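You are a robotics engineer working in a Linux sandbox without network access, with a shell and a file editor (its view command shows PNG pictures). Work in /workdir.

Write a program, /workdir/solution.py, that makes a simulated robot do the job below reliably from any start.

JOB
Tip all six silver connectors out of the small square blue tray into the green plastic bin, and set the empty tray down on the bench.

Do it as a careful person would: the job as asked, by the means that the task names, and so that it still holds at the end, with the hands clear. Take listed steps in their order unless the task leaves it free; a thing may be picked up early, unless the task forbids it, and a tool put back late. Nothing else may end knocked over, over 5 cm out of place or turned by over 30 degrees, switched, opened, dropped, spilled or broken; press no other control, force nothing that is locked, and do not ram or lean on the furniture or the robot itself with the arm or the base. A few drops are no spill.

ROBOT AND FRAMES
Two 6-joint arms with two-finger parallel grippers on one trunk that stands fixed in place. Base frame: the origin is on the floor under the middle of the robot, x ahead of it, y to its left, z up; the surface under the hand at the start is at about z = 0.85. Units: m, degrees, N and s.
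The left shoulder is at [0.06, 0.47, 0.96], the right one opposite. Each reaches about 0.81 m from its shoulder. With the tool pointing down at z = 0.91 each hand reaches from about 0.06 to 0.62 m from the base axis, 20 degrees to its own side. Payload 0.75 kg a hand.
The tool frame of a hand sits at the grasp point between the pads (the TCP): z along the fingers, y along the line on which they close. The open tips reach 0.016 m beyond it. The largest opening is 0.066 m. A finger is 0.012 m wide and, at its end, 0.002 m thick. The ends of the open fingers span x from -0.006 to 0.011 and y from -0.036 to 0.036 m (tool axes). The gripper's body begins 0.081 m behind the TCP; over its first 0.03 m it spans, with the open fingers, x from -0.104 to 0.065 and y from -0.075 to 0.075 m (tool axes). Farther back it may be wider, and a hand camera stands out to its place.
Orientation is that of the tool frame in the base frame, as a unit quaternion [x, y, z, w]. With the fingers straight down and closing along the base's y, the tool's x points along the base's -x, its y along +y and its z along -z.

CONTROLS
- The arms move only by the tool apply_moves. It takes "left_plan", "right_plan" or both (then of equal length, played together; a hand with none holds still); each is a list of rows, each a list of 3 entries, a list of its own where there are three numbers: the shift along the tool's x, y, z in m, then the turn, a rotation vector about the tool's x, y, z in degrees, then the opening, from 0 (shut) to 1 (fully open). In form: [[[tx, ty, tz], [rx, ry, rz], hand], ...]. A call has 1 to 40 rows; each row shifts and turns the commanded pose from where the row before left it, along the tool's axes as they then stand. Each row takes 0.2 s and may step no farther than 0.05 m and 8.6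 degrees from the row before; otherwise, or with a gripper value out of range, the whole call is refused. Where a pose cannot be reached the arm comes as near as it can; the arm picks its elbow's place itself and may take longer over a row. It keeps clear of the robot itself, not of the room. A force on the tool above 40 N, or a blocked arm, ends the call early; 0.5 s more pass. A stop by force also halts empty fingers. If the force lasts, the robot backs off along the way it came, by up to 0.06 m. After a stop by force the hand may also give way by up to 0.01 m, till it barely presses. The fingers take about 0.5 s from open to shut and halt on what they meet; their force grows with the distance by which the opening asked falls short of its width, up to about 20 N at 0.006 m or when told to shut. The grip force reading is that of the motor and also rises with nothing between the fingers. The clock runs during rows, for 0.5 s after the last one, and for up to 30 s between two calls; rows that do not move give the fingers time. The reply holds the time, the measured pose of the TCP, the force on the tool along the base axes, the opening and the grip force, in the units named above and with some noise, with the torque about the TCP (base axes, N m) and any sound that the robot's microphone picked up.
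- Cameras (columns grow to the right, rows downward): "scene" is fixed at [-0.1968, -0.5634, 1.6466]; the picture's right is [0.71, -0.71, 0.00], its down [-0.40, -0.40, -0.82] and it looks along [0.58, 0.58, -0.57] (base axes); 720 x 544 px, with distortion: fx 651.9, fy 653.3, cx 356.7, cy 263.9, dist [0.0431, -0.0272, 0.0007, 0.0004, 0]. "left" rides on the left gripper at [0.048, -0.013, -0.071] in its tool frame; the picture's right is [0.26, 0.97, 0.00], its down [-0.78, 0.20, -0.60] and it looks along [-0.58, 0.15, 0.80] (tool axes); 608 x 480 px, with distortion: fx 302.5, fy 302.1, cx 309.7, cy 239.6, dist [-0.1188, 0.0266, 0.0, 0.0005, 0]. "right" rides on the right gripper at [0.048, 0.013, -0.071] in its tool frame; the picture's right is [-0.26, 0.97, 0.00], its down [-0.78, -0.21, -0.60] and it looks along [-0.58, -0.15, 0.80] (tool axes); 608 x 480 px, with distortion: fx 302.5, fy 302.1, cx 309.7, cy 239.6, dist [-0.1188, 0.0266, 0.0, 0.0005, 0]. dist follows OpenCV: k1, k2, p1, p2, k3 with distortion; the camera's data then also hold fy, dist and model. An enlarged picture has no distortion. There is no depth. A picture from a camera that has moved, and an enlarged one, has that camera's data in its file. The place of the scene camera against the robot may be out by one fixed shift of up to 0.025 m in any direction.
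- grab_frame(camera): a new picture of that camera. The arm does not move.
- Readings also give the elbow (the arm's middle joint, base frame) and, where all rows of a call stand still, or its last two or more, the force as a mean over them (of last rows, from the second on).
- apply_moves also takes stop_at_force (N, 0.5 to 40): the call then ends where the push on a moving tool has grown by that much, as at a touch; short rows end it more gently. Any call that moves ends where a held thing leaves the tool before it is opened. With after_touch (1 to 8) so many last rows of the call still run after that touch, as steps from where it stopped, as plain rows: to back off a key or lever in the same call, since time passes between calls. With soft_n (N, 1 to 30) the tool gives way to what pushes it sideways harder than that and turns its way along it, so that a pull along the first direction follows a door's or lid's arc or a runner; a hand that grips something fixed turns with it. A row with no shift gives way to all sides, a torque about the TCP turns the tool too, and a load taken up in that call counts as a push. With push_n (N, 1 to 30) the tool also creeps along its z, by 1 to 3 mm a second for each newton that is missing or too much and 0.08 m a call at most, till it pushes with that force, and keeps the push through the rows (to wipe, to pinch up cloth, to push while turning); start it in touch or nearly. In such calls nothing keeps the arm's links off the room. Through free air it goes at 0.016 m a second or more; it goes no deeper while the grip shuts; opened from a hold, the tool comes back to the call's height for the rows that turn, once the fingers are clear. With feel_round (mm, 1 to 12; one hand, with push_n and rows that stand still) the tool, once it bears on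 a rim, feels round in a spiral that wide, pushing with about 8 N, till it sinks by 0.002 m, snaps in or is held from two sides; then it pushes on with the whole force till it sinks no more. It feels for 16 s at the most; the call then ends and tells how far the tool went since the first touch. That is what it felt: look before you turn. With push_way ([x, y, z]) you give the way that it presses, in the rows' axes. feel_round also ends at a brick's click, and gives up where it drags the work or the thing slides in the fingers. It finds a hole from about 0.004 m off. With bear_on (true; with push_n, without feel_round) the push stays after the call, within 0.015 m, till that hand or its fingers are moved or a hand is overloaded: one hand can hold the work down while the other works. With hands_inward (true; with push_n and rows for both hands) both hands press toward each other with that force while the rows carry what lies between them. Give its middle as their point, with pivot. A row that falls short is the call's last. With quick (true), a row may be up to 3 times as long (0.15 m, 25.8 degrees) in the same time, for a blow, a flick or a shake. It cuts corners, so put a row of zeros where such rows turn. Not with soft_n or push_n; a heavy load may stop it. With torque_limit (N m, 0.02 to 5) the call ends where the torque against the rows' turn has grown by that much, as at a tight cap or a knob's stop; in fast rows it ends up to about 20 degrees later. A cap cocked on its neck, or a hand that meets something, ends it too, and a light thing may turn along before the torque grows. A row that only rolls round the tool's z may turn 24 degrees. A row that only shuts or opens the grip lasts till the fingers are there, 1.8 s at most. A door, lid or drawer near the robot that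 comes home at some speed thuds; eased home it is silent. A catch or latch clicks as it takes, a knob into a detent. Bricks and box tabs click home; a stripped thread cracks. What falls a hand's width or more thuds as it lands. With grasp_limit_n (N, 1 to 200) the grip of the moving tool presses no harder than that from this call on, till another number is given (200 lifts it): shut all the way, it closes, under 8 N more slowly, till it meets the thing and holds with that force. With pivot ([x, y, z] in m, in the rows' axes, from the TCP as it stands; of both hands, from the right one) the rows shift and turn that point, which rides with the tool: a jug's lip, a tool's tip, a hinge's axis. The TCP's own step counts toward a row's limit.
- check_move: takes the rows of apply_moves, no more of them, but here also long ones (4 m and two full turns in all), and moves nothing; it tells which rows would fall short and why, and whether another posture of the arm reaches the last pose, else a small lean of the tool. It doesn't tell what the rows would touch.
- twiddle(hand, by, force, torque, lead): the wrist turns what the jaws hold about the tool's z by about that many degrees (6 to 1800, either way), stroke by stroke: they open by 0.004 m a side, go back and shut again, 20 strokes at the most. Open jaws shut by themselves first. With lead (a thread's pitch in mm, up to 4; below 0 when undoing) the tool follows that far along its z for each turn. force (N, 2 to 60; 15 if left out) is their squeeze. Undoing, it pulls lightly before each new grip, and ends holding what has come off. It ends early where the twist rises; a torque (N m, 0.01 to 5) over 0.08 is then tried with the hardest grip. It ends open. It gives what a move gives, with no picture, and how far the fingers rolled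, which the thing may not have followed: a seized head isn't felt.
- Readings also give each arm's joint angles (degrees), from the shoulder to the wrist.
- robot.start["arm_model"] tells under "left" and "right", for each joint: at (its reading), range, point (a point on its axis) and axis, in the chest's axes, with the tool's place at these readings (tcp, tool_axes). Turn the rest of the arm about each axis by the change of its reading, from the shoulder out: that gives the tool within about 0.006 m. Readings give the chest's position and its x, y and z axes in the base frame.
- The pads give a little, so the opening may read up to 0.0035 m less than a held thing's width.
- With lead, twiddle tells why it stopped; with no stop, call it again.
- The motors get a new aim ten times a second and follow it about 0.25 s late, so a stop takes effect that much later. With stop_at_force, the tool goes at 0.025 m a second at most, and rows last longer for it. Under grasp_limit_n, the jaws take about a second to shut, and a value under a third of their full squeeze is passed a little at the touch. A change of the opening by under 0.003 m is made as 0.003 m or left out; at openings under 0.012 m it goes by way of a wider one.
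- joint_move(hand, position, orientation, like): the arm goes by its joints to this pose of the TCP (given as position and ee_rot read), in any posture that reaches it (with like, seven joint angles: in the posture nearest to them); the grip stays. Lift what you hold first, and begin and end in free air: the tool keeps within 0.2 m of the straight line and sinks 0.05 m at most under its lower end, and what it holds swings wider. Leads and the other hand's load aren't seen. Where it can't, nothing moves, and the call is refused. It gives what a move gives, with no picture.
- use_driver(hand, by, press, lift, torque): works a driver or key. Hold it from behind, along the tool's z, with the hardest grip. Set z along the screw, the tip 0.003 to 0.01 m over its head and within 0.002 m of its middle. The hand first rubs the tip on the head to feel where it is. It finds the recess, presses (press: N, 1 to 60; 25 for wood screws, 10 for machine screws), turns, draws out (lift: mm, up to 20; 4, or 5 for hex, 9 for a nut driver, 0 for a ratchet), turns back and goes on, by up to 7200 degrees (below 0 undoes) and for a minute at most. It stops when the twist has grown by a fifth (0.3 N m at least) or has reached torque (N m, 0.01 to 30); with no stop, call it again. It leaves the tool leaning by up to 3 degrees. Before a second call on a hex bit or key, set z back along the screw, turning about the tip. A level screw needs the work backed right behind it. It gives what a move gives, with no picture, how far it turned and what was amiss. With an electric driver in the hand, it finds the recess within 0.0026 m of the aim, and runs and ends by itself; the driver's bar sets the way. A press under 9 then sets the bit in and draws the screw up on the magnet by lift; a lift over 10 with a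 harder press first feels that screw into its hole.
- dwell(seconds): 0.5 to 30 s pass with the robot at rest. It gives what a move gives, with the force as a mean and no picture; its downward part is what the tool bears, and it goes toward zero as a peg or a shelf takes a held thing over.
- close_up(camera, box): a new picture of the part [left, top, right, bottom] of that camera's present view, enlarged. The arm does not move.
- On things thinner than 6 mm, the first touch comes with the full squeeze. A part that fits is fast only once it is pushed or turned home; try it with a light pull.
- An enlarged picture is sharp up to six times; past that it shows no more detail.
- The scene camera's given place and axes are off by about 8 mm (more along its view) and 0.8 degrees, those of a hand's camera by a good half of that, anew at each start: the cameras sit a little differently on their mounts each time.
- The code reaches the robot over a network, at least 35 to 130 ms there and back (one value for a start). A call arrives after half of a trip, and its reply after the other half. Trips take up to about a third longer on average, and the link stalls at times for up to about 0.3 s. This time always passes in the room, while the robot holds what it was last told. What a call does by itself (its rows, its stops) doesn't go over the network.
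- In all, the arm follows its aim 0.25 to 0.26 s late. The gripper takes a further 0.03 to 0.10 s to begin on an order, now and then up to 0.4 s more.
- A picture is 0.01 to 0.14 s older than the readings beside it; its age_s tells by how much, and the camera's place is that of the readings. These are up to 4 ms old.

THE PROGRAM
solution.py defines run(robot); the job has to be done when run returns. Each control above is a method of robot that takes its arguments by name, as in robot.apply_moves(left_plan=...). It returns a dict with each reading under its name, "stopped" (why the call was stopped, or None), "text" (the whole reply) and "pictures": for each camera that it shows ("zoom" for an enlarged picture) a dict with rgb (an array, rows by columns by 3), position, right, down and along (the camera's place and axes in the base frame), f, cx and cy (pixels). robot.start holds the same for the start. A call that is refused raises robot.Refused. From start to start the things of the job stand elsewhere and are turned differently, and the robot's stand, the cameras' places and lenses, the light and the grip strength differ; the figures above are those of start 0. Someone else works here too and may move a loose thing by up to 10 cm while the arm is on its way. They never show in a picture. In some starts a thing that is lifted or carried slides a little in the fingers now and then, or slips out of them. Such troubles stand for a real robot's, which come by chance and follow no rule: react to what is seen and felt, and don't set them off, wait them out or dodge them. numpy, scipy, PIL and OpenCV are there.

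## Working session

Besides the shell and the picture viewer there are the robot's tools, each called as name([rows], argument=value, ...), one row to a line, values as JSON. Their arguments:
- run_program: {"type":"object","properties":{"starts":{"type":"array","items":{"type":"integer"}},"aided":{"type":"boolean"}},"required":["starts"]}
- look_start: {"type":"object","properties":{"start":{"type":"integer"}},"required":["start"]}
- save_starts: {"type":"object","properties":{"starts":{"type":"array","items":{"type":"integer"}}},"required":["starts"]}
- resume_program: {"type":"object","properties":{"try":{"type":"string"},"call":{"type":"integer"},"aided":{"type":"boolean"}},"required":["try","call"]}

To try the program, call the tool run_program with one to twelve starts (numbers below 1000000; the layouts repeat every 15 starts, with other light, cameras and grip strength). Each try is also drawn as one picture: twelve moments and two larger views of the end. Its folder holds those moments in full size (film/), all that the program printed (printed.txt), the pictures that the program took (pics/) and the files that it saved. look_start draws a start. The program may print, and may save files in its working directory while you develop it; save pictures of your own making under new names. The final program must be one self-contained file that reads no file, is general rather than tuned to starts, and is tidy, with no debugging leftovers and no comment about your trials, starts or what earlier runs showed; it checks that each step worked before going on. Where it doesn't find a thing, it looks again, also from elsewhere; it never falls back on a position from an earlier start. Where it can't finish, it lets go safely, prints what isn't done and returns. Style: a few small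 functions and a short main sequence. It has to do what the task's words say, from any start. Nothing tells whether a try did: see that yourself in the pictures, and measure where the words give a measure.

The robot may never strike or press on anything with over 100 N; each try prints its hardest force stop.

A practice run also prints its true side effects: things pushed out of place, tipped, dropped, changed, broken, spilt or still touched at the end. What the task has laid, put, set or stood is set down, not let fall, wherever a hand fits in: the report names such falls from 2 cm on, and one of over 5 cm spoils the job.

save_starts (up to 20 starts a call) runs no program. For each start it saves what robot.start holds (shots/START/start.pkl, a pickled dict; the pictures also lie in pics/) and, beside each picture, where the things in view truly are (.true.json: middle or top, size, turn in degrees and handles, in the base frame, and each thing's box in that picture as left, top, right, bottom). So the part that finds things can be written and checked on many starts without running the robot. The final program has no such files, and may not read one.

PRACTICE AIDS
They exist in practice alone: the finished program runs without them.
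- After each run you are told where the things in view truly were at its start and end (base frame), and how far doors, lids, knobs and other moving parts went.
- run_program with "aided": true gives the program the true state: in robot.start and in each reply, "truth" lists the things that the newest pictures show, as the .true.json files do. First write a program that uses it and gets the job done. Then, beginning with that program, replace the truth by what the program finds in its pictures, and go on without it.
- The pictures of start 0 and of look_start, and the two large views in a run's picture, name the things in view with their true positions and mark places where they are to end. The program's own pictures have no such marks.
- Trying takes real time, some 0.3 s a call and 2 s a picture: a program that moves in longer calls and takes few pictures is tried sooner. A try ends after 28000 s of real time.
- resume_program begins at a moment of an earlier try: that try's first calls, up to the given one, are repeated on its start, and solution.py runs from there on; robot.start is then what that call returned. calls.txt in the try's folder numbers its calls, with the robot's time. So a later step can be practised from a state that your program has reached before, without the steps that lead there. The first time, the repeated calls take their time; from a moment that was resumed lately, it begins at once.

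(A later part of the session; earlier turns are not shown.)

run_program(starts=[0,1,2,3,4,6,7,8,9,10,11,12], aided=true)

```text
start 0: the program ran to its end; ended at 56 s after 38 calls; force stops 0; side effects: none; picture: runs/006_start0/film.png
truly, at the start (base frame, m): screws tray middle [0.35, -0.1, 0.858], turned -180.0 degrees; returns bin middle [0.295, 0.132, 0.905], turned -40.0 degrees; camera connector middle [0.375, -0.078, 0.867], turned -180.0 degrees; camera connector middle [0.35, -0.078, 0.867], turned -180.0 degrees; camera connector middle [0.325, -0.078, 0.867], turned -180.0 degrees; camera connector middle [0.375, -0.122, 0.867], turned -180.0 degrees; camera connector middle [0.35, -0.122, 0.867], turned -180.0 degrees; camera connector middle [0.325, -0.122, 0.867], turned -180.0 degrees; charger box middle [0.515, 0.445, 0.91], turned -86.0 degrees; solid state drive box middle [0.507, -0.405, 0.861], turned 0.0 degrees; hub box middle [0.515, -0.565, 0.865], turned -90.0 degrees; mouse box middle [0.52, 0.595, 0.875], turned 0.0 degrees; battery box middle [0.515, 0.335, 0.877], turned -96.0 degrees; scan station power switch middle [0.593, -0.415, 0.892], turned to 50.0 degrees (shut 0.0, open 50.0); label printer power switch middle [0.636, 0.497, 0.901], turned to 50.0 degrees (shut 0.0, open 50.0); stock terminal 0 key middle [0.631, -0.559, 0.883], slid to -0.0 (shut 0.0, open 0.004)
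truly, at the end (base frame, m): screws tray middle [0.356, -0.105, 0.858], turned 175.0 degrees; returns bin middle [0.295, 0.132, 0.905], turned -41.0 degrees; camera connector middle [0.286, 0.155, 0.86], turned 90.0 degrees; camera connector middle [0.252, 0.087, 0.867], turned -27.0 degrees; camera connector middle [0.316, 0.156, 0.86], turned 104.0 degrees; camera connector middle [0.295, 0.176, 0.86], turned -146.0 degrees; camera connector middle [0.276, 0.177, 0.86], turned 53.0 degrees; camera connector middle [0.235, 0.089, 0.86], turned -171.0 degrees; memory box middle [0.5, -0.175, 0.859], turned -90.0 degrees; adapter box middle [0.515, 0.025, 0.899], turned 0.0 degrees; memory stick box middle [0.508, 0.225, 0.858], turned 0.0 degrees; battery box middle [0.515, 0.335, 0.877], turned -96.0 degrees; order carton first long flap middle [0.637, 0.01, 1.007], turned to 100.6 degrees (shut 0.0, open 105.0); parcel scale power switch middle [0.595, 0.218, 0.894], turned to 50.0 degrees (shut 0.0, open 50.0); solid state drive box middle [0.507, -0.405, 0.861], turned 0.0 degrees; parcel scale tare key middle [0.593, 0.27, 0.887], slid to -0.0 (shut 0.0, open 0.004)
truly, parts that move: scan station power switch turns from 0 (shut) to 50 (open) degrees: 50 at the start, 50 to 50 on the way, 50 at the end; label printer power switch turns from 0 (shut) to 50 (open) degrees: 50 at the start, 50 to 50 on the way, 50 at the end; stock terminal 0 key slides from 0 (shut) to 4 (open) mm: -0 at the start, -0 to -0 on the way, -0 at the end; order carton first long flap turns from 0 (shut) to 105 (open) degrees: 100.6 at the start, 100.6 to 100.6 on the way, 100.6 at the end; order carton second end flap turns from 0 (shut) to 105 (open) degrees: 109.5 at the start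, 109.5 to 109.5 on the way, 109.5 at the end; parcel scale power switch turns from 0 (shut) to 50 (open) degrees: 50 at the start, 50 to 50 on the way, 50 at the end; parcel scale tare key slides from 0 (shut) to 4 (open) mm: -0 at the start, -0 to -0 on the way, -0 at the end; order carton first end flap turns from 0 (shut) to 105 (open) degrees: 109.6 at the start, 109.6 to 109.6 on the way, 109.6 at the end

start 1: the program ran to its end; ended at 55 s after 38 calls; force stops 0; side effects: none; picture: runs/006_start1/film.png
truly, at the start (base frame, m): screws tray middle [0.35, -0.05, 0.858], turned -180.0 degrees; returns bin middle [0.293, 0.222, 0.905], turned 144.0 degrees; camera connector middle [0.375, -0.028, 0.867], turned -180.0 degrees; camera connector middle [0.35, -0.028, 0.867], turned -180.0 degrees; camera connector middle [0.325, -0.028, 0.867], turned -180.0 degrees; camera connector middle [0.375, -0.072, 0.867], turned -180.0 degrees; camera connector middle [0.35, -0.072, 0.867], turned -180.0 degrees; camera connector middle [0.325, -0.072, 0.867], turned -180.0 degrees; charger box middle [0.515, 0.495, 0.91], turned -86.0 degrees; battery box middle [0.515, 0.385, 0.877], turned -96.0 degrees; hub box middle [0.515, -0.515, 0.865], turned -90.0 degrees; solid state drive box middle [0.507, -0.355, 0.861], turned 0.0 degrees; mouse box middle [0.52, 0.645, 0.875], turned 0.0 degrees; scan station power switch middle [0.593, -0.365, 0.892], turned to 50.0 degrees (shut 0.0, open 50.0); memory stick box middle [0.508, 0.275, 0.858], turned 0.0 degrees; label printer power switch middle [0.636, 0.547, 0.901], turned to 50.0 degrees (shut 0.0, open 50.0)
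truly, at the end (base frame, m): screws tray middle [0.352, -0.046, 0.858], turned 179.0 degrees; returns bin middle [0.291, 0.221, 0.905], turned 144.0 degrees; camera connector middle [0.219, 0.218, 0.86], turned -75.0 degrees; camera connector middle [0.248, 0.207, 0.86], turned 53.0 degrees; camera connector middle [0.232, 0.169, 0.86], turned 39.0 degrees; camera connector middle [0.326, 0.173, 0.86], turned -90.0 degrees; camera connector middle [0.24, 0.184, 0.86], turned -168.0 degrees; camera connector middle [0.276, 0.135, 0.86], turned -51.0 degrees; memory box middle [0.5, -0.125, 0.859], turned -90.0 degrees; adapter box middle [0.515, 0.075, 0.899], turned 0.0 degrees; memory stick box middle [0.508, 0.275, 0.858], turned 0.0 degrees; battery box middle [0.515, 0.385, 0.877], turned -96.0 degrees; order carton first long flap middle [0.637, 0.06, 1.007], turned to 100.6 degrees (shut 0.0, open 105.0); parcel scale power switch middle [0.595, 0.268, 0.894], turned to 50.0 degrees (shut 0.0, open 50.0); parcel scale tare key middle [0.593, 0.32, 0.887], slid to -0.0 (shut 0.0, open 0.004); solid state drive box middle [0.507, -0.355, 0.861], turned 0.0 degrees
truly, parts that move: scan station power switch turns from 0 (shut) to 50 (open) degrees: 50 at the start, 50 to 50 on the way, 50 at the end; label printer power switch turns from 0 (shut) to 50 (open) degrees: 50 at the start, 50 to 50 on the way, 50 at the end; order carton first long flap turns from 0 (shut) to 105 (open) degrees: 100.6 at the start, 100.6 to 100.6 on the way, 100.6 at the end; order carton second end flap turns from 0 (shut) to 105 (open) degrees: 109.5 at the start, 109.5 to 109.5 on the way, 109.5 at the end; parcel scale power switch turns from 0 (shut) to 50 (open) degrees: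 50 at the start, 50 to 50 on the way, 50 at the end; parcel scale tare key slides from 0 (shut) to 4 (open) mm: -0 at the start, -0 to -0 on the way, -0 at the end; order carton first end flap turns from 0 (shut) to 105 (open) degrees: 109.6 at the start, 109.6 to 109.6 on the way, 109.6 at the end

start 2: the program ran to its end; ended at 53 s after 38 calls; force stops 0; side effects: none; picture: runs/006_start2/film.png
truly, at the start (base frame, m): screws tray middle [0.4, -0.15, 0.858], turned -180.0 degrees; returns bin middle [0.39, 0.14, 0.905], turned -20.0 degrees; camera connector middle [0.425, -0.128, 0.867], turned -180.0 degrees; camera connector middle [0.4, -0.128, 0.867], turned -180.0 degrees; camera connector middle [0.375, -0.128, 0.867], turned -180.0 degrees; camera connector middle [0.425, -0.172, 0.867], turned -180.0 degrees; camera connector middle [0.4, -0.172, 0.867], turned -180.0 degrees; camera connector middle [0.375, -0.172, 0.867], turned -180.0 degrees; charger box middle [0.565, 0.395, 0.91], turned -86.0 degrees; solid state drive box middle [0.557, -0.455, 0.861], turned 0.0 degrees; mouse box middle [0.57, 0.545, 0.875], turned 0.0 degrees; hub box middle [0.565, -0.615, 0.865], turned -90.0 degrees; battery box middle [0.565, 0.285, 0.877], turned -96.0 degrees; scan station power switch middle [0.643, -0.465, 0.892], turned to 50.0 degrees (shut 0.0, open 50.0)
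truly, at the end (base frame, m): screws tray middle [0.397, -0.153, 0.858], turned 179.0 degrees; returns bin middle [0.39, 0.14, 0.905], turned -20.0 degrees; camera connector middle [0.422, -0.131, 0.867], turned 179.0 degrees; camera connector middle [0.397, -0.131, 0.867], turned 179.0 degrees; camera connector middle [0.372, -0.13, 0.867], turned 179.0 degrees; camera connector middle [0.421, -0.175, 0.867], turned 179.0 degrees; camera connector middle [0.398, -0.17, 0.867], turned 180.0 degrees; camera connector middle [0.381, -0.19, 0.86], turned -147.0 degrees; memory box middle [0.55, -0.225, 0.859], turned -90.0 degrees; battery box middle [0.565, 0.285, 0.877], turned -96.0 degrees; memory stick box middle [0.558, 0.175, 0.858], turned 0.0 degrees; adapter box middle [0.565, -0.025, 0.899], turned 0.0 degrees; charger box middle [0.565, 0.395, 0.91], turned -86.0 degrees; parcel scale power switch middle [0.645, 0.168, 0.894], turned to 50.0 degrees (shut 0.0, open 50.0); parcel scale tare key middle [0.643, 0.22, 0.887], slid to -0.0 (shut 0.0, open 0.004); order carton first long flap middle [0.687, -0.04, 1.007], turned to 100.6 degrees (shut 0.0, open 105.0)
truly, parts that move: scan station power switch turns from 0 (shut) to 50 (open) degrees: 50 at the start, 50 to 50 on the way, 50 at the end; order carton first long flap turns from 0 (shut) to 105 (open) degrees: 100.6 at the start, 100.6 to 100.6 on the way, 100.6 at the end; order carton second end flap turns from 0 (shut) to 105 (open) degrees: 109.5 at the start, 109.5 to 109.5 on the way, 109.5 at the end; parcel scale power switch turns from 0 (shut) to 50 (open) degrees: 50 at the start, 50 to 50 on the way, 50 at the end; parcel scale tare key slides from 0 (shut) to 4 (open) mm: -0 at the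 start, -0 to -0 on the way, -0 at the end; order carton first end flap turns from 0 (shut) to 105 (open) degrees: 109.6 at the start, 109.6 to 109.6 on the way, 109.6 at the end

start 3: the program ran to its end; ended at 55 s after 38 calls; force stops 0; side effects: none; picture: runs/006_start3/film.png
truly, at the start (base frame, m): screws tray middle [0.4, -0.05, 0.858], turned -180.0 degrees; returns bin middle [0.398, 0.166, 0.905], turned 179.0 degrees; camera connector middle [0.425, -0.028, 0.867], turned -180.0 degrees; camera connector middle [0.4, -0.028, 0.867], turned -180.0 degrees; camera connector middle [0.375, -0.028, 0.867], turned -180.0 degrees; camera connector middle [0.425, -0.072, 0.867], turned -180.0 degrees; camera connector middle [0.4, -0.072, 0.867], turned -180.0 degrees; camera connector middle [0.375, -0.072, 0.867], turned -180.0 degrees; charger box middle [0.565, 0.495, 0.91], turned -86.0 degrees; battery box middle [0.565, 0.385, 0.877], turned -96.0 degrees; hub box middle [0.565, -0.515, 0.865], turned -90.0 degrees; solid state drive box middle [0.557, -0.355, 0.861], turned 0.0 degrees; mouse box middle [0.57, 0.645, 0.875], turned 0.0 degrees; packed stamp middle [0.535, -0.715, 0.883], turned -90.0 degrees; memory stick box middle [0.558, 0.275, 0.858], turned 0.0 degrees; scan station power switch middle [0.643, -0.365, 0.892], turned to 50.0 degrees (shut 0.0, open 50.0)
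truly, at the end (base frame, m): screws tray middle [0.395, -0.065, 0.858], turned 177.0 degrees; returns bin middle [0.398, 0.166, 0.905], turned 179.0 degrees; camera connector middle [0.421, -0.041, 0.867], turned 179.0 degrees; camera connector middle [0.396, -0.04, 0.867], turned 178.0 degrees; camera connector middle [0.371, -0.039, 0.867], turned 179.0 degrees; camera connector middle [0.419, -0.082, 0.867], turned 177.0 degrees; camera connector middle [0.397, -0.071, 0.867], turned 147.0 degrees; camera connector middle [0.379, -0.098, 0.86], turned -149.0 degrees; memory box middle [0.55, -0.125, 0.859], turned -90.0 degrees; adapter box middle [0.565, 0.075, 0.899], turned 0.0 degrees; memory stick box middle [0.558, 0.275, 0.858], turned 0.0 degrees; order carton first long flap middle [0.687, 0.06, 1.007], turned to 100.6 degrees (shut 0.0, open 105.0); parcel scale power switch middle [0.645, 0.268, 0.894], turned to 50.0 degrees (shut 0.0, open 50.0); battery box middle [0.565, 0.385, 0.877], turned -96.0 degrees; parcel scale tare key middle [0.643, 0.32, 0.887], slid to -0.0 (shut 0.0, open 0.004); solid state drive box middle [0.557, -0.355, 0.861], turned 0.0 degrees
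truly, parts that move: scan station power switch turns from 0 (shut) to 50 (open) degrees: 50 at the start, 50 to 50 on the way, 50 at the end; order carton first long flap turns from 0 (shut) to 105 (open) degrees: 100.6 at the start, 100.6 to 100.6 on the way, 100.6 at the end; order carton second end flap turns from 0 (shut) to 105 (open) degrees: 109.5 at the start, 109.5 to 109.5 on the way, 109.5 at the end; parcel scale power switch turns from 0 (shut) to 50 (open) degrees: 50 at the start, 50 to 50 on the way, 50 at the end; parcel scale tare key slides from 0 (shut) to 4 (open) mm: -0 at the start, -0 to -0 on the way, -0 at the end; order carton first end flap turns from 0 (shut) to 105 (open) degrees: 109.6 at the start, 109.6 to 109.6 on the way, 109.6 at the end

start 4: the program ran to its end; ended at 57 s after 38 calls; force stops 0; side effects: none; picture: runs/006_start4/film.png
truly, at the start (base frame, m): screws tray middle [0.55, -0.25, 0.858], turned -180.0 degrees; returns bin middle [0.483, 0.092, 0.905], turned 89.0 degrees; camera connector middle [0.575, -0.228, 0.867], turned -180.0 degrees; camera connector middle [0.55, -0.228, 0.867], turned -180.0 degrees; camera connector middle [0.525, -0.228, 0.867], turned -180.0 degrees; camera connector middle [0.575, -0.272, 0.867], turned -180.0 degrees; camera connector middle [0.55, -0.272, 0.867], turned -180.0 degrees; camera connector middle [0.525, -0.272, 0.867], turned -180.0 degrees
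truly, at the end (base frame, m): screws tray middle [0.535, -0.049, 0.858], turned 180.0 degrees; returns bin middle [0.483, 0.099, 0.905], turned 90.0 degrees; camera connector middle [0.54, -0.094, 0.867], turned -152.0 degrees; camera connector middle [0.51, -0.06, 0.86], turned 59.0 degrees; camera connector middle [0.49, -0.073, 0.865], turned 140.0 degrees; camera connector middle [0.565, -0.085, 0.86], turned -161.0 degrees; camera connector middle [0.529, -0.086, 0.86], turned 171.0 degrees; camera connector middle [0.506, -0.087, 0.86], turned -138.0 degrees; memory box middle [0.7, -0.325, 0.859], turned -90.0 degrees; adapter box middle [0.715, -0.125, 0.899], turned 0.0 degrees; charger box middle [0.715, 0.295, 0.91], turned -86.0 degrees; order carton first long flap middle [0.837, -0.14, 1.007], turned to 100.6 degrees (shut 0.0, open 105.0); battery box middle [0.715, 0.185, 0.877], turned -96.0 degrees; solid state drive box middle [0.707, -0.555, 0.861], turned 0.0 degrees; mouse box middle [0.72, 0.445, 0.875], turned 0.0 degrees; scan station power switch middle [0.793, -0.565, 0.892], turned to 50.0 degrees (shut 0.0, open 50.0)
truly, parts that move: order carton first long flap turns from 0 (shut) to 105 (open) degrees: 100.6 at the start, 100.6 to 100.6 on the way, 100.6 at the end; scan station power switch turns from 0 (shut) to 50 (open) degrees: 50 at the start, 50 to 50 on the way, 50 at the end; order carton second end flap turns from 0 (shut) to 105 (open) degrees: 109.5 at the start, 109.5 to 109.5 on the way, 109.5 at the end; parcel scale power switch turns from 0 (shut) to 50 (open) degrees: 50 at the start, 50 to 50 on the way, 50 at the end; parcel scale tare key slides from 0 (shut) to 4 (open) mm: -0 at the start, -0 to -0 on the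 way, -0 at the end; order carton first end flap turns from 0 (shut) to 105 (open) degrees: 109.6 at the start, 109.6 to 109.6 on the way, 109.6 at the end; label printer power switch turns from 0 (shut) to 50 (open) degrees: 50 at the start, 50 to 50 on the way, 50 at the end

start 6: the program ran to its end; ended at 52 s after 38 calls; force stops 0; side effects: none; picture: runs/006_start6/film.png
truly, at the start (base frame, m): screws tray middle [0.35, -0.15, 0.858], turned -180.0 degrees; returns bin middle [0.328, 0.168, 0.905], turned -34.0 degrees; camera connector middle [0.375, -0.128, 0.867], turned -180.0 degrees; camera connector middle [0.35, -0.128, 0.867], turned -180.0 degrees; camera connector middle [0.325, -0.128, 0.867], turned -180.0 degrees; camera connector middle [0.375, -0.172, 0.867], turned -180.0 degrees; camera connector middle [0.35, -0.172, 0.867], turned -180.0 degrees; camera connector middle [0.325, -0.172, 0.867], turned -180.0 degrees; charger box middle [0.515, 0.395, 0.91], turned -86.0 degrees; solid state drive box middle [0.507, -0.455, 0.861], turned 0.0 degrees; mouse box middle [0.52, 0.545, 0.875], turned 0.0 degrees; hub box middle [0.515, -0.615, 0.865], turned -90.0 degrees; scan station power switch middle [0.593, -0.465, 0.892], turned to 50.0 degrees (shut 0.0, open 50.0); battery box middle [0.515, 0.285, 0.877], turned -96.0 degrees; label printer power switch middle [0.636, 0.447, 0.901], turned to 50.0 degrees (shut 0.0, open 50.0); label printer return key middle [0.62, 0.57, 0.886], slid to -0.0 (shut 0.0, open 0.004)
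truly, at the end (base frame, m): screws tray middle [0.353, -0.143, 0.858], turned -179.0 degrees; returns bin middle [0.328, 0.168, 0.905], turned -34.0 degrees; camera connector middle [0.378, -0.121, 0.867], turned -179.0 degrees; camera connector middle [0.353, -0.122, 0.867], turned -179.0 degrees; camera connector middle [0.328, -0.122, 0.867], turned -179.0 degrees; camera connector middle [0.379, -0.165, 0.867], turned -179.0 degrees; camera connector middle [0.354, -0.165, 0.867], turned -179.0 degrees; camera connector middle [0.329, -0.166, 0.867], turned -179.0 degrees; memory box middle [0.5, -0.225, 0.859], turned -90.0 degrees; battery box middle [0.515, 0.285, 0.877], turned -96.0 degrees; memory stick box middle [0.508, 0.175, 0.858], turned 0.0 degrees; adapter box middle [0.515, -0.025, 0.899], turned 0.0 degrees; charger box middle [0.515, 0.395, 0.91], turned -86.0 degrees; parcel scale power switch middle [0.595, 0.168, 0.894], turned to 50.0 degrees (shut 0.0, open 50.0); parcel scale tare key middle [0.593, 0.22, 0.887], slid to -0.0 (shut 0.0, open 0.004); solid state drive box middle [0.507, -0.455, 0.861], turned 0.0 degrees
truly, parts that move: scan station power switch turns from 0 (shut) to 50 (open) degrees: 50 at the start, 50 to 50 on the way, 50 at the end; label printer power switch turns from 0 (shut) to 50 (open) degrees: 50 at the start, 50 to 50 on the way, 50 at the end; label printer return key slides from 0 (shut) to 4 (open) mm: -0 at the start, -0 to -0 on the way, -0 at the end; order carton first long flap turns from 0 (shut) to 105 (open) degrees: 100.6 at the start, 100.6 to 100.6 on the way, 100.6 at the end; order carton second end flap turns from 0 (shut) to 105 (open) degrees: 109.5 at the start, 109.5 to 109.5 on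 the way, 109.5 at the end; parcel scale power switch turns from 0 (shut) to 50 (open) degrees: 50 at the start, 50 to 50 on the way, 50 at the end; parcel scale tare key slides from 0 (shut) to 4 (open) mm: -0 at the start, -0 to -0 on the way, -0 at the end; order carton first end flap turns from 0 (shut) to 105 (open) degrees: 109.6 at the start, 109.6 to 109.6 on the way, 109.6 at the end

start 7: the program ran to its end; ended at 53 s after 38 calls; force stops 0; side effects: none; picture: runs/006_start7/film.png
truly, at the start (base frame, m): screws tray middle [0.45, -0.15, 0.858], turned -180.0 degrees; returns bin middle [0.394, 0.077, 0.905], turned 109.0 degrees; camera connector middle [0.475, -0.128, 0.867], turned -180.0 degrees; camera connector middle [0.45, -0.128, 0.867], turned -180.0 degrees; camera connector middle [0.425, -0.128, 0.867], turned -180.0 degrees; camera connector middle [0.475, -0.172, 0.867], turned -180.0 degrees; camera connector middle [0.45, -0.172, 0.867], turned -180.0 degrees; camera connector middle [0.425, -0.172, 0.867], turned -180.0 degrees; charger box middle [0.615, 0.395, 0.91], turned -86.0 degrees; solid state drive box middle [0.607, -0.455, 0.861], turned 0.0 degrees; mouse box middle [0.62, 0.545, 0.875], turned 0.0 degrees
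truly, at the end (base frame, m): screws tray middle [0.451, -0.144, 0.858], turned -180.0 degrees; returns bin middle [0.393, 0.077, 0.905], turned 109.0 degrees; camera connector middle [0.375, 0.117, 0.86], turned -134.0 degrees; camera connector middle [0.341, 0.105, 0.86], turned -59.0 degrees; camera connector middle [0.366, 0.064, 0.86], turned -81.0 degrees; camera connector middle [0.452, 0.13, 0.86], turned 54.0 degrees; camera connector middle [0.353, 0.085, 0.86], turned -44.0 degrees; camera connector middle [0.448, 0.026, 0.86], turned 11.0 degrees; memory box middle [0.6, -0.225, 0.859], turned -90.0 degrees; adapter box middle [0.615, -0.025, 0.899], turned 0.0 degrees; memory stick box middle [0.608, 0.175, 0.858], turned 0.0 degrees; battery box middle [0.615, 0.285, 0.877], turned -96.0 degrees; order carton first long flap middle [0.737, -0.04, 1.007], turned to 100.6 degrees (shut 0.0, open 105.0); solid state drive box middle [0.607, -0.455, 0.861], turned 0.0 degrees; charger box middle [0.615, 0.395, 0.91], turned -86.0 degrees; parcel scale power switch middle [0.695, 0.168, 0.894], turned to 50.0 degrees (shut 0.0, open 50.0)
truly, parts that move: order carton first long flap turns from 0 (shut) to 105 (open) degrees: 100.6 at the start, 100.6 to 100.6 on the way, 100.6 at the end; scan station power switch turns from 0 (shut) to 50 (open) degrees: 50 at the start, 50 to 50 on the way, 50 at the end; order carton second end flap turns from 0 (shut) to 105 (open) degrees: 109.5 at the start, 109.5 to 109.5 on the way, 109.5 at the end; parcel scale power switch turns from 0 (shut) to 50 (open) degrees: 50 at the start, 50 to 50 on the way, 50 at the end; parcel scale tare key slides from 0 (shut) to 4 (open) mm: -0 at the start, -0 to -0 on the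 way, -0 at the end; order carton first end flap turns from 0 (shut) to 105 (open) degrees: 109.6 at the start, 109.6 to 109.6 on the way, 109.6 at the end

start 8: the program ran to its end; ended at 55 s after 38 calls; force stops 0; side effects: none; picture: runs/006_start8/film.png
truly, at the start (base frame, m): screws tray middle [0.45, -0.15, 0.858], turned 180.0 degrees; returns bin middle [0.436, 0.057, 0.905], turned -103.0 degrees; camera connector middle [0.475, -0.128, 0.867], turned 180.0 degrees; camera connector middle [0.45, -0.128, 0.867], turned 180.0 degrees; camera connector middle [0.425, -0.128, 0.867], turned 180.0 degrees; camera connector middle [0.475, -0.172, 0.867], turned 180.0 degrees; camera connector middle [0.45, -0.172, 0.867], turned 180.0 degrees; camera connector middle [0.425, -0.172, 0.867], turned 180.0 degrees; charger box middle [0.615, 0.395, 0.91], turned -86.0 degrees; mouse box middle [0.62, 0.545, 0.875], turned 0.0 degrees
truly, at the end (base frame, m): screws tray middle [0.447, -0.152, 0.858], turned 180.0 degrees; returns bin middle [0.436, 0.057, 0.905], turned -103.0 degrees; camera connector middle [0.473, -0.13, 0.867], turned 180.0 degrees; camera connector middle [0.448, -0.13, 0.867], turned 180.0 degrees; camera connector middle [0.422, -0.13, 0.867], turned 180.0 degrees; camera connector middle [0.473, -0.174, 0.867], turned -179.0 degrees; camera connector middle [0.461, -0.167, 0.867], turned 136.0 degrees; camera connector middle [0.405, -0.178, 0.866], turned -152.0 degrees; memory box middle [0.6, -0.225, 0.859], turned -90.0 degrees; adapter box middle [0.615, -0.025, 0.899], turned 0.0 degrees; battery box middle [0.615, 0.285, 0.877], turned -96.0 degrees; charger box middle [0.615, 0.395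, 0.91], turned -86.0 degrees; memory stick box middle [0.608, 0.175, 0.858], turned 0.0 degrees; order carton first long flap middle [0.737, -0.04, 1.007], turned to 100.6 degrees (shut 0.0, open 105.0); parcel scale tare key middle [0.693, 0.22, 0.887], slid to -0.0 (shut 0.0, open 0.004); parcel scale power switch middle [0.695, 0.168, 0.894], turned to 50.0 degrees (shut 0.0, open 50.0)
truly, parts that move: order carton first long flap turns from 0 (shut) to 105 (open) degrees: 100.6 at the start, 100.6 to 100.6 on the way, 100.6 at the end; order carton second end flap turns from 0 (shut) to 105 (open) degrees: 109.5 at the start, 109.5 to 109.5 on the way, 109.5 at the end; scan station power switch turns from 0 (shut) to 50 (open) degrees: 50 at the start, 50 to 50 on the way, 50 at the end; parcel scale power switch turns from 0 (shut) to 50 (open) degrees: 50 at the start, 50 to 50 on the way, 50 at the end; parcel scale tare key slides from 0 (shut) to 4 (open) mm: -0 at the start, -0 to -0 on the way, -0 at the end; order carton first end flap turns from 0 (shut) to 105 (open) degrees: 109.6 at the start, 109.6 to 109.6 on the way, 109.6 at the end

start 9: the program ran to its end; ended at 54 s after 38 calls; force stops 0; side effects: none; picture: runs/006_start9/film.png
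truly, at the start (base frame, m): screws tray middle [0.4, -0.1, 0.858], turned -180.0 degrees; returns bin middle [0.377, 0.141, 0.905], turned -7.0 degrees; camera connector middle [0.425, -0.078, 0.867], turned -180.0 degrees; camera connector middle [0.4, -0.078, 0.867], turned -180.0 degrees; camera connector middle [0.375, -0.078, 0.867], turned -180.0 degrees; camera connector middle [0.425, -0.122, 0.867], turned -180.0 degrees; camera connector middle [0.4, -0.122, 0.867], turned -180.0 degrees; camera connector middle [0.375, -0.122, 0.867], turned -180.0 degrees; charger box middle [0.565, 0.445, 0.91], turned -86.0 degrees; solid state drive box middle [0.557, -0.405, 0.861], turned 0.0 degrees; hub box middle [0.565, -0.565, 0.865], turned -90.0 degrees; battery box middle [0.565, 0.335, 0.877], turned -96.0 degrees; mouse box middle [0.57, 0.595, 0.875], turned 0.0 degrees; scan station power switch middle [0.643, -0.415, 0.892], turned to 50.0 degrees (shut 0.0, open 50.0)
truly, at the end (base frame, m): screws tray middle [0.405, -0.106, 0.858], turned 174.0 degrees; returns bin middle [0.377, 0.141, 0.905], turned -7.0 degrees; camera connector middle [0.363, 0.114, 0.86], turned -23.0 degrees; camera connector middle [0.433, 0.16, 0.86], turned 9.0 degrees; camera connector middle [0.341, 0.11, 0.86], turned -154.0 degrees; camera connector middle [0.376, 0.08, 0.86], turned -122.0 degrees; camera connector middle [0.322, 0.165, 0.86], turned -169.0 degrees; camera connector middle [0.321, 0.073, 0.867], turned 165.0 degrees; memory box middle [0.55, -0.175, 0.859], turned -90.0 degrees; adapter box middle [0.565, 0.025, 0.899], turned 0.0 degrees; memory stick box middle [0.558, 0.225, 0.858], turned 0.0 degrees; battery box middle [0.565, 0.335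, 0.877], turned -96.0 degrees; parcel scale power switch middle [0.645, 0.218, 0.894], turned to 50.0 degrees (shut 0.0, open 50.0); order carton first long flap middle [0.687, 0.01, 1.007], turned to 100.6 degrees (shut 0.0, open 105.0); parcel scale tare key middle [0.643, 0.27, 0.887], slid to -0.0 (shut 0.0, open 0.004); solid state drive box middle [0.557, -0.405, 0.861], turned 0.0 degrees
truly, parts that move: scan station power switch turns from 0 (shut) to 50 (open) degrees: 50 at the start, 50 to 50 on the way, 50 at the end; order carton first long flap turns from 0 (shut) to 105 (open) degrees: 100.6 at the start, 100.6 to 100.6 on the way, 100.6 at the end; order carton second end flap turns from 0 (shut) to 105 (open) degrees: 109.5 at the start, 109.5 to 109.5 on the way, 109.5 at the end; parcel scale power switch turns from 0 (shut) to 50 (open) degrees: 50 at the start, 50 to 50 on the way, 50 at the end; parcel scale tare key slides from 0 (shut) to 4 (open) mm: -0 at the start, -0 to -0 on the way, -0 at the end

start 10: the program ran to its end; ended at 55 s after 38 calls; force stops 0; side effects: none; picture: runs/006_start10/film.png
truly, at the start (base frame, m): screws tray middle [0.4, -0.15, 0.858], turned -180.0 degrees; returns bin middle [0.387, 0.109, 0.905], turned 90.0 degrees; camera connector middle [0.425, -0.128, 0.867], turned -180.0 degrees; camera connector middle [0.4, -0.128, 0.867], turned -180.0 degrees; camera connector middle [0.375, -0.128, 0.867], turned -180.0 degrees; camera connector middle [0.425, -0.172, 0.867], turned -180.0 degrees; camera connector middle [0.4, -0.172, 0.867], turned -180.0 degrees; camera connector middle [0.375, -0.172, 0.867], turned -180.0 degrees; charger box middle [0.565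, 0.395, 0.91], turned -86.0 degrees; solid state drive box middle [0.557, -0.455, 0.861], turned 0.0 degrees; mouse box middle [0.57, 0.545, 0.875], turned 0.0 degrees; hub box middle [0.565, -0.615, 0.865], turned -90.0 degrees; battery box middle [0.565, 0.285, 0.877], turned -96.0 degrees; scan station power switch middle [0.643, -0.465, 0.892], turned to 50.0 degrees (shut 0.0, open 50.0)
truly, at the end (base frame, m): screws tray middle [0.408, -0.152, 0.858], turned 175.0 degrees; returns bin middle [0.386, 0.109, 0.905], turned 90.0 degrees; camera connector middle [0.311, 0.158, 0.86], turned -3.0 degrees; camera connector middle [0.297, 0.168, 0.86], turned -180.0 degrees; camera connector middle [0.325, 0.167, 0.86], turned 59.0 degrees; camera connector middle [0.325, 0.183, 0.866], turned -68.0 degrees; camera connector middle [0.335, 0.123, 0.86], turned -104.0 degrees; camera connector middle [0.38, 0.085, 0.86], turned -130.0 degrees; memory box middle [0.55, -0.225, 0.859], turned -90.0 degrees; adapter box middle [0.565, -0.025, 0.899], turned 0.0 degrees; memory stick box middle [0.558, 0.175, 0.858], turned 0.0 degrees; battery box middle [0.565, 0.285, 0.877], turned -96.0 degrees; parcel scale power switch middle [0.645, 0.168, 0.894], turned to 50.0 degrees (shut 0.0, open 50.0); charger box middle [0.565, 0.395, 0.91], turned -86.0 degrees; parcel scale tare key middle [0.643, 0.22, 0.887], slid to -0.0 (shut 0.0, open 0.004); order carton first long flap middle [0.687, -0.04, 1.007], turned to 100.6 degrees (shut 0.0, open 105.0)
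truly, parts that move: scan station power switch turns from 0 (shut) to 50 (open) degrees: 50 at the start, 50 to 50 on the way, 50 at the end; order carton first long flap turns from 0 (shut) to 105 (open) degrees: 100.6 at the start, 100.6 to 100.6 on the way, 100.6 at the end; parcel scale tare key slides from 0 (shut) to 4 (open) mm: -0 at the start, -0 to -0 on the way, -0 at the end; order carton second end flap turns from 0 (shut) to 105 (open) degrees: 109.5 at the start, 109.5 to 109.5 on the way, 109.5 at the end; parcel scale power switch turns from 0 (shut) to 50 (open) degrees: 50 at the start, 50 to 50 on the way, 50 at the end; order carton first end flap turns from 0 (shut) to 105 (open) degrees: 109.6 at the start, 109.6 to 109.6 on the way, 109.6 at the end

start 11: the program ran to its end; ended at 54 s after 38 calls; force stops 0; side effects: none; picture: runs/006_start11/film.png
truly, at the start (base frame, m): screws tray middle [0.4, -0.15, 0.858], turned -180.0 degrees; returns bin middle [0.395, 0.073, 0.905], turned 88.0 degrees; camera connector middle [0.425, -0.128, 0.867], turned -180.0 degrees; camera connector middle [0.4, -0.128, 0.867], turned -180.0 degrees; camera connector middle [0.375, -0.128, 0.867], turned -180.0 degrees; camera connector middle [0.425, -0.172, 0.867], turned -180.0 degrees; camera connector middle [0.4, -0.172, 0.867], turned -180.0 degrees; camera connector middle [0.375, -0.172, 0.867], turned -180.0 degrees; charger box middle [0.565, 0.395, 0.91], turned -86.0 degrees; solid state drive box middle [0.557, -0.455, 0.861], turned 0.0 degrees; mouse box middle [0.57, 0.545, 0.875], turned 0.0 degrees; hub box middle [0.565, -0.615, 0.865], turned -90.0 degrees; battery box middle [0.565, 0.285,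 0.877], turned -96.0 degrees; scan station power switch middle [0.643, -0.465, 0.892], turned to 50.0 degrees (shut 0.0, open 50.0)
truly, at the end (base frame, m): screws tray middle [0.403, -0.153, 0.858], turned 177.0 degrees; returns bin middle [0.395, 0.073, 0.905], turned 88.0 degrees; camera connector middle [0.323, 0.08, 0.86], turned -87.0 degrees; camera connector middle [0.411, 0.034, 0.86], turned -163.0 degrees; camera connector middle [0.366, 0.008, 0.86], turned 27.0 degrees; camera connector middle [0.472, 0.035, 0.86], turned -120.0 degrees; camera connector middle [0.318, 0.058, 0.86], turned -99.0 degrees; camera connector middle [0.333, 0.04, 0.867], turned -119.0 degrees; memory box middle [0.55, -0.225, 0.859], turned -90.0 degrees; adapter box middle [0.565, -0.025, 0.899], turned 0.0 degrees; memory stick box middle [0.558, 0.175, 0.858], turned 0.0 degrees; battery box middle [0.565, 0.285, 0.877], turned -96.0 degrees; parcel scale power switch middle [0.645, 0.168, 0.894], turned to 50.0 degrees (shut 0.0, open 50.0); parcel scale tare key middle [0.643, 0.22, 0.887], slid to -0.0 (shut 0.0, open 0.004); order carton first long flap middle [0.687, -0.04, 1.007], turned to 100.6 degrees (shut 0.0, open 105.0); solid state drive box middle [0.557, -0.455, 0.861], turned 0.0 degrees
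truly, parts that move: scan station power switch turns from 0 (shut) to 50 (open) degrees: 50 at the start, 50 to 50 on the way, 50 at the end; order carton first long flap turns from 0 (shut) to 105 (open) degrees: 100.6 at the start, 100.6 to 100.6 on the way, 100.6 at the end; order carton second end flap turns from 0 (shut) to 105 (open) degrees: 109.5 at the start, 109.5 to 109.5 on the way, 109.5 at the end; parcel scale power switch turns from 0 (shut) to 50 (open) degrees: 50 at the start, 50 to 50 on the way, 50 at the end; parcel scale tare key slides from 0 (shut) to 4 (open) mm: -0 at the start, -0 to -0 on the way, -0 at the end; order carton first end flap turns from 0 (shut) to 105 (open) degrees: 109.6 at the start, 109.6 to 109.6 on the way, 109.6 at the end

start 12: the program ran to its end; ended at 56 s after 38 calls; force stops 0; side effects: none; picture: runs/006_start12/film.png
truly, at the start (base frame, m): screws tray middle [0.35, -0.1, 0.858], turned -180.0 degrees; returns bin middle [0.289, 0.197, 0.905], turned 12.0 degrees; camera connector middle [0.375, -0.078, 0.867], turned -180.0 degrees; camera connector middle [0.35, -0.078, 0.867], turned -180.0 degrees; camera connector middle [0.325, -0.078, 0.867], turned -180.0 degrees; camera connector middle [0.375, -0.122, 0.867], turned -180.0 degrees; camera connector middle [0.35, -0.122, 0.867], turned -180.0 degrees; camera connector middle [0.325, -0.122, 0.867], turned -180.0 degrees; charger box middle [0.515, 0.445, 0.91], turned -86.0 degrees; solid state drive box middle [0.507, -0.405, 0.861], turned 0.0 degrees; hub box middle [0.515, -0.565, 0.865], turned -90.0 degrees; battery box middle [0.515, 0.335, 0.877], turned -96.0 degrees; mouse box middle [0.52, 0.595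, 0.875], turned 0.0 degrees; scan station power switch middle [0.593, -0.415, 0.892], turned to 50.0 degrees (shut 0.0, open 50.0); label printer power switch middle [0.636, 0.497, 0.901], turned to 50.0 degrees (shut 0.0, open 50.0); memory stick box middle [0.508, 0.225, 0.858], turned 0.0 degrees
truly, at the end (base frame, m): screws tray middle [0.356, -0.106, 0.858], turned 178.0 degrees; returns bin middle [0.288, 0.197, 0.905], turned 12.0 degrees; camera connector middle [0.276, 0.2, 0.86], turned 31.0 degrees; camera connector middle [0.231, 0.181, 0.867], turned 153.0 degrees; camera connector middle [0.321, 0.18, 0.867], turned 57.0 degrees; camera connector middle [0.305, 0.208, 0.86], turned 111.0 degrees; camera connector middle [0.297, 0.281, 0.86], turned -168.0 degrees; camera connector middle [0.24, 0.162, 0.86], turned 95.0 degrees; memory box middle [0.5, -0.175, 0.859], turned -90.0 degrees; adapter box middle [0.515, 0.025, 0.899], turned 0.0 degrees; memory stick box middle [0.508, 0.225, 0.858], turned 0.0 degrees; battery box middle [0.515, 0.335, 0.877], turned -96.0 degrees; order carton first long flap middle [0.637, 0.01, 1.007], turned to 100.6 degrees (shut 0.0, open 105.0); charger box middle [0.515, 0.445, 0.91], turned -86.0 degrees; parcel scale power switch middle [0.595, 0.218, 0.894], turned to 50.0 degrees (shut 0.0, open 50.0); solid state drive box middle [0.507, -0.405, 0.861], turned 0.0 degrees
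truly, parts that move: scan station power switch turns from 0 (shut) to 50 (open) degrees: 50 at the start, 50 to 50 on the way, 50 at the end; label printer power switch turns from 0 (shut) to 50 (open) degrees: 50 at the start, 50 to 50 on the way, 50 at the end; order carton first long flap turns from 0 (shut) to 105 (open) degrees: 100.6 at the start, 100.6 to 100.6 on the way, 100.6 at the end; order carton second end flap turns from 0 (shut) to 105 (open) degrees: 109.5 at the start, 109.5 to 109.5 on the way, 109.5 at the end; parcel scale power switch turns from 0 (shut) to 50 (open) degrees: 50 at the start, 50 to 50 on the way, 50 at the end; parcel scale tare key slides from 0 (shut) to 4 (open) mm: -0 at the start, -0 to -0 on the way, -0 at the end; order carton first end flap turns from 0 (shut) to 105 (open) degrees: 109.6 at the start, 109.6 to 109.6 on the way, 109.6 at the end
```

```bash
cd /workdir; for s in 2 6 8; do echo == $s; grep -E '^(down|shut|lift )' runs/006_start$s/log.txt | cut -c1-170; done; echo == 4;  grep -E '^(down|shut|lift|left|over|pour.30)' runs/006_start4/log.txt | cut -c1-260; for s in 0 1 7 9 10 11 12; do echo == $s;  grep -E '^(shut|lift2|back|set)' runs/006_start$s/log.txt | sed 's/.*None//' | cut -c1-90 | tr '\n' ' '; echo;  grep -A1 -E '^pour\((110|116|122|128)' runs/006_start$s/log.txt | grep -v pour| awk '{n=0; for(i=1;i<=NF;i++){gsub(/[][,]/,"",$i); if($i>0.9)n++}; printf "%d ", n}'; echo; done
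cat > dev/mp.py <<'EOF'
import sys,cv2,numpy as np,pickle
def mont(ims,labels,cols,w,out):
    h=int(w*480/608); o=[]
    for im,l in zip(ims,labels):
        im=cv2.resize(np.ascontiguousarray(im[...,::-1]),(w,h),interpolation=cv2.INTER_AREA); cv2.putText(im,l,(3,h-5),0,0.45,(0,255,255),1); o.append(im)
    while len(o)%cols: o.append(np.zeros_like(o[0]))
    cv2.imwrite(out,np.vstack([np.hstack(o[i:i+cols]) for i in range(0,len(o),cols)]))
if __name__=='__main__':
    fs=sys.argv[4:]
    mont([pickle.load(open(f,'rb'))[0]['rgb'] for f in fs],[f[5:-4] for f in fs],int(sys.argv[2]),int(sys.argv[3]),sys.argv[1])
EOF
python3 dev/mp.py dev/a.png 4 380 runs/006_start{2,3,6,8}/a4.pkl runs/006_start{0,1}/{a0,l0,l1,l3}.pkl
```

```text
== 2
down 8.4 err [11.  2. 24.] None 0.0198 [([0.4, -0.15, 0.858], 180.0, 0, [-10.0, 50.0, -32.0])] [([0.39, 0.14], -20.0)] []
shut 10.0 err [-0.  3. -0.] None 0.0 [([0.4, -0.15, 0.858], 180.0, 0, [-9.0, 47.0, -32.0])] [([0.39, 0.14], -20.0)] []
lift 11.6 err [ -9.  -4. -39.] None 0.0 [([0.399, -0.149, 0.858], 180.0, 0, [3.0, 58.0, -28.0])] [([0.39, 0.14], -20.0)] []
== 6
down 8.1 err [ 4.  3. 10.] None 0.0194 [([0.353, -0.146, 0.858], -179.0, 0, [1.0, 54.0, -18.0])] [([0.328, 0.168], -34.0)] []
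shut 9.7 err [-2. -1. -7.] None 0.0 [([0.353, -0.146, 0.858], -179.0, 0, [3.0, 55.0, -10.0])] [([0.328, 0.168], -34.0)] []
lift 11.2 err [ -3.  -2. -15.] None 0.0 [([0.353, -0.146, 0.858], -179.0, 0, [6.0, 58.0, -40.0])] [([0.328, 0.168], -34.0)] []
== 8
down 8.5 err [ 8.  8. 23.] None 0.0202 [([0.45, -0.15, 0.858], 180.0, 0, [-6.0, 44.0, -32.0])] [([0.436, 0.057], -103.0)] []
shut 10.3 err [ -4.  -3. -16.] None 0.0 [([0.45, -0.15, 0.858], 180.0, 0, [-1.0, 48.0, -15.0])] [([0.436, 0.057], -103.0)] []
lift 12.2 err [ -4.  -4. -25.] None 0.0 [([0.447, -0.152, 0.858], 180.0, 0, [-2.0, 49.0, -43.0])] [([0.436, 0.057], -103.0)] []
== 4
down 8.8 err [ 8.  1. 17.] None 0.02 [([0.55, -0.25, 0.858], 180.0, 0, [-6.0, 52.0, -25.0])] [([0.483, 0.092], 89.0)] []
shut 10.6 err [ 1.  0. -2.] None 0.0018 [([0.548, -0.245, 0.858], -179.0, 0, [-9.0, 57.0, -23.0])] [([0.483, 0.092], 89.0)] []
lift 12.2 err [ -9.  -0. -37.] None 0.0018 [([0.537, -0.248, 0.86], -179.0, 2, [-6.0, 56.0, -24.0])] [([0.483, 0.092], 89.0)] []
left 15.3 err [-12.  14.  -7.] None 0.0018 [([0.538, -0.248, 0.861], -179.0, 3, [-6.0, 55.0, -25.0])] [([0.483, 0.092], 89.0)] []
lift2 17.6 err [-1. -1. -4.] None 0.0018 [([0.548, -0.249, 0.997], -179.0, 9, [-5.0, 54.0, -30.0])] [([0.483, 0.092], 89.0)] []
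over 20.8 err [  6. -17.  27.] stopped in row 10 (right hand): the held thing left the tool; the commanded pose is now the measured one 0.0 [([0.535, -0.049, 0.858], 180.0, 0, [-1.0, -27.0, -178.0])] [([0.483, 0.099], 90.0)] []
pour(30, 38) 23.3 err [-0. -2.  6.] None 0.0 [([0.535, -0.049, 0.858], 180.0, 0, [-44.0, 36.0, -203.0])] [([0.483, 0.099], 90.0)] []
left 56.8 err [ -9. 166.  31.] None 0.066 [([0.535, -0.049, 0.858], 180.0, 0, [195.0, 249.0, -136.0])] [([0.483, 0.099], 90.0)] []
== 0
 0.0036 [([0.354, -0.103, 0.858], 180.0, 0, [2.0, 46.0, -17.0])] [([0.295, 0.132], -40.0)]  0.0025 [([0.357, -0.102, 1.008], 176.0, 4, [5.0, 51.0, -13.0])] [([0.295, 0.132], -40.0)]  0.0024 [([0.317, 0.088, 0.986], -141.0, 6, [7.0, 53.0, -6.0])] [([0.295, 0.132], -41.0)]   0.0022 [([0.361, -0.104, 0.863], 175.0, 5, [6.0, 46.0, -14.0])] [([0.295, 0.132], -41.0)] 
3 1 0 0 
== 1
 0.0022 [([0.35, -0.047, 0.859], 180.0, 1, [-1.0, 52.0, -16.0])] [([0.293, 0.222], 144.0)]  0.0022 [([0.35, -0.047, 1.007], 180.0, 1, [-1.0, 55.0, -14.0])] [([0.293, 0.222], 144.0)]  0.0022 [([0.291, 0.224, 1.056], -89.0, 88, [7.0, 52.0, -9.0])] [([0.291, 0.222], 144.0)]   0.0022 [([0.352, -0.046, 0.859], 179.0, 1, [-1.0, 52.0, -16.0])] [([0.291, 0.221], 144.0) 
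6 0 0 0 
== 7
 0.002 [([0.448, -0.144, 0.858], -180.0, 0, [-8.0, 55.0, -24.0])] [([0.394, 0.077], 109.0)  0.002 [([0.447, -0.148, 1.0], -179.0, 8, [-7.0, 52.0, -30.0])] [([0.394, 0.077], 109.0)]   0.002 [([0.398, 0.022, 0.972], -146.0, 5, [-7.0, 55.0, -23.0])] [([0.393, 0.077], 109.0)]  0.002 [([0.45, -0.144, 0.858], -180.0, 0, [-9.0, 55.0, -23.0])] [([0.393, 0.077], 109.0)] 
6 6 0 0 
== 9
 0.002 [([0.402, -0.106, 0.858], 176.0, 0, [1.0, 41.0, -13.0])] [([0.377, 0.141], -7.0)] [  0.002 [([0.399, -0.107, 1.002], 175.0, 2, [-2.0, 43.0, -17.0])] [([0.377, 0.141], -7.0)]   0.002 [([0.388, 0.075, 0.976], -146.0, 4, [-9.0, 41.0, -15.0])] [([0.377, 0.141], -7.0)]   0.002 [([0.405, -0.107, 0.86], 174.0, 2, [1.0, 41.0, -11.0])] [([0.377, 0.141], -7.0)] [] 
0 0 0 0 
== 10
 0.0021 [([0.404, -0.152, 0.86], 176.0, 2, [2.0, 47.0, -13.0])] [([0.387, 0.109], 90.0)] [  0.002 [([0.401, -0.151, 1.008], 176.0, 2, [-0.0, 49.0, -15.0])] [([0.387, 0.109], 90.0)]   0.002 [([0.399, 0.054, 0.975], -148.0, 3, [-2.0, 49.0, -14.0])] [([0.386, 0.109], 90.0)]   0.002 [([0.408, -0.152, 0.861], 175.0, 3, [2.0, 47.0, -12.0])] [([0.386, 0.109], 90.0)] [ 
3 2 0 0 
== 11
 0.0021 [([0.401, -0.152, 0.858], 178.0, 0, [-2.0, 47.0, -15.0])] [([0.395, 0.073], 88.0)]  0.002 [([0.395, -0.154, 1.003], 177.0, 1, [-4.0, 47.0, -19.0])] [([0.395, 0.073], 88.0)]   0.002 [([0.403, 0.009, 0.972], -150.0, 2, [-9.0, 44.0, -20.0])] [([0.395, 0.073], 88.0)]   0.002 [([0.403, -0.152, 0.858], 177.0, 0, [-0.0, 47.0, -15.0])] [([0.395, 0.073], 88.0)]  
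6 0 0 0 
== 12
 0.002 [([0.351, -0.106, 0.858], 179.0, 0, [-1.0, 42.0, -17.0])] [([0.289, 0.197], 12.0)]   0.002 [([0.348, -0.104, 1.002], 179.0, 2, [-4.0, 47.0, -20.0])] [([0.289, 0.197], 12.0)]   0.002 [([0.313, 0.14, 0.967], -134.0, 3, [-4.0, 47.0, -19.0])] [([0.288, 0.197], 12.0)] [  0.002 [([0.356, -0.106, 0.858], 178.0, 0, [-1.0, 42.0, -20.0])] [([0.288, 0.197], 12.0)]  
0 0 0 0 
```

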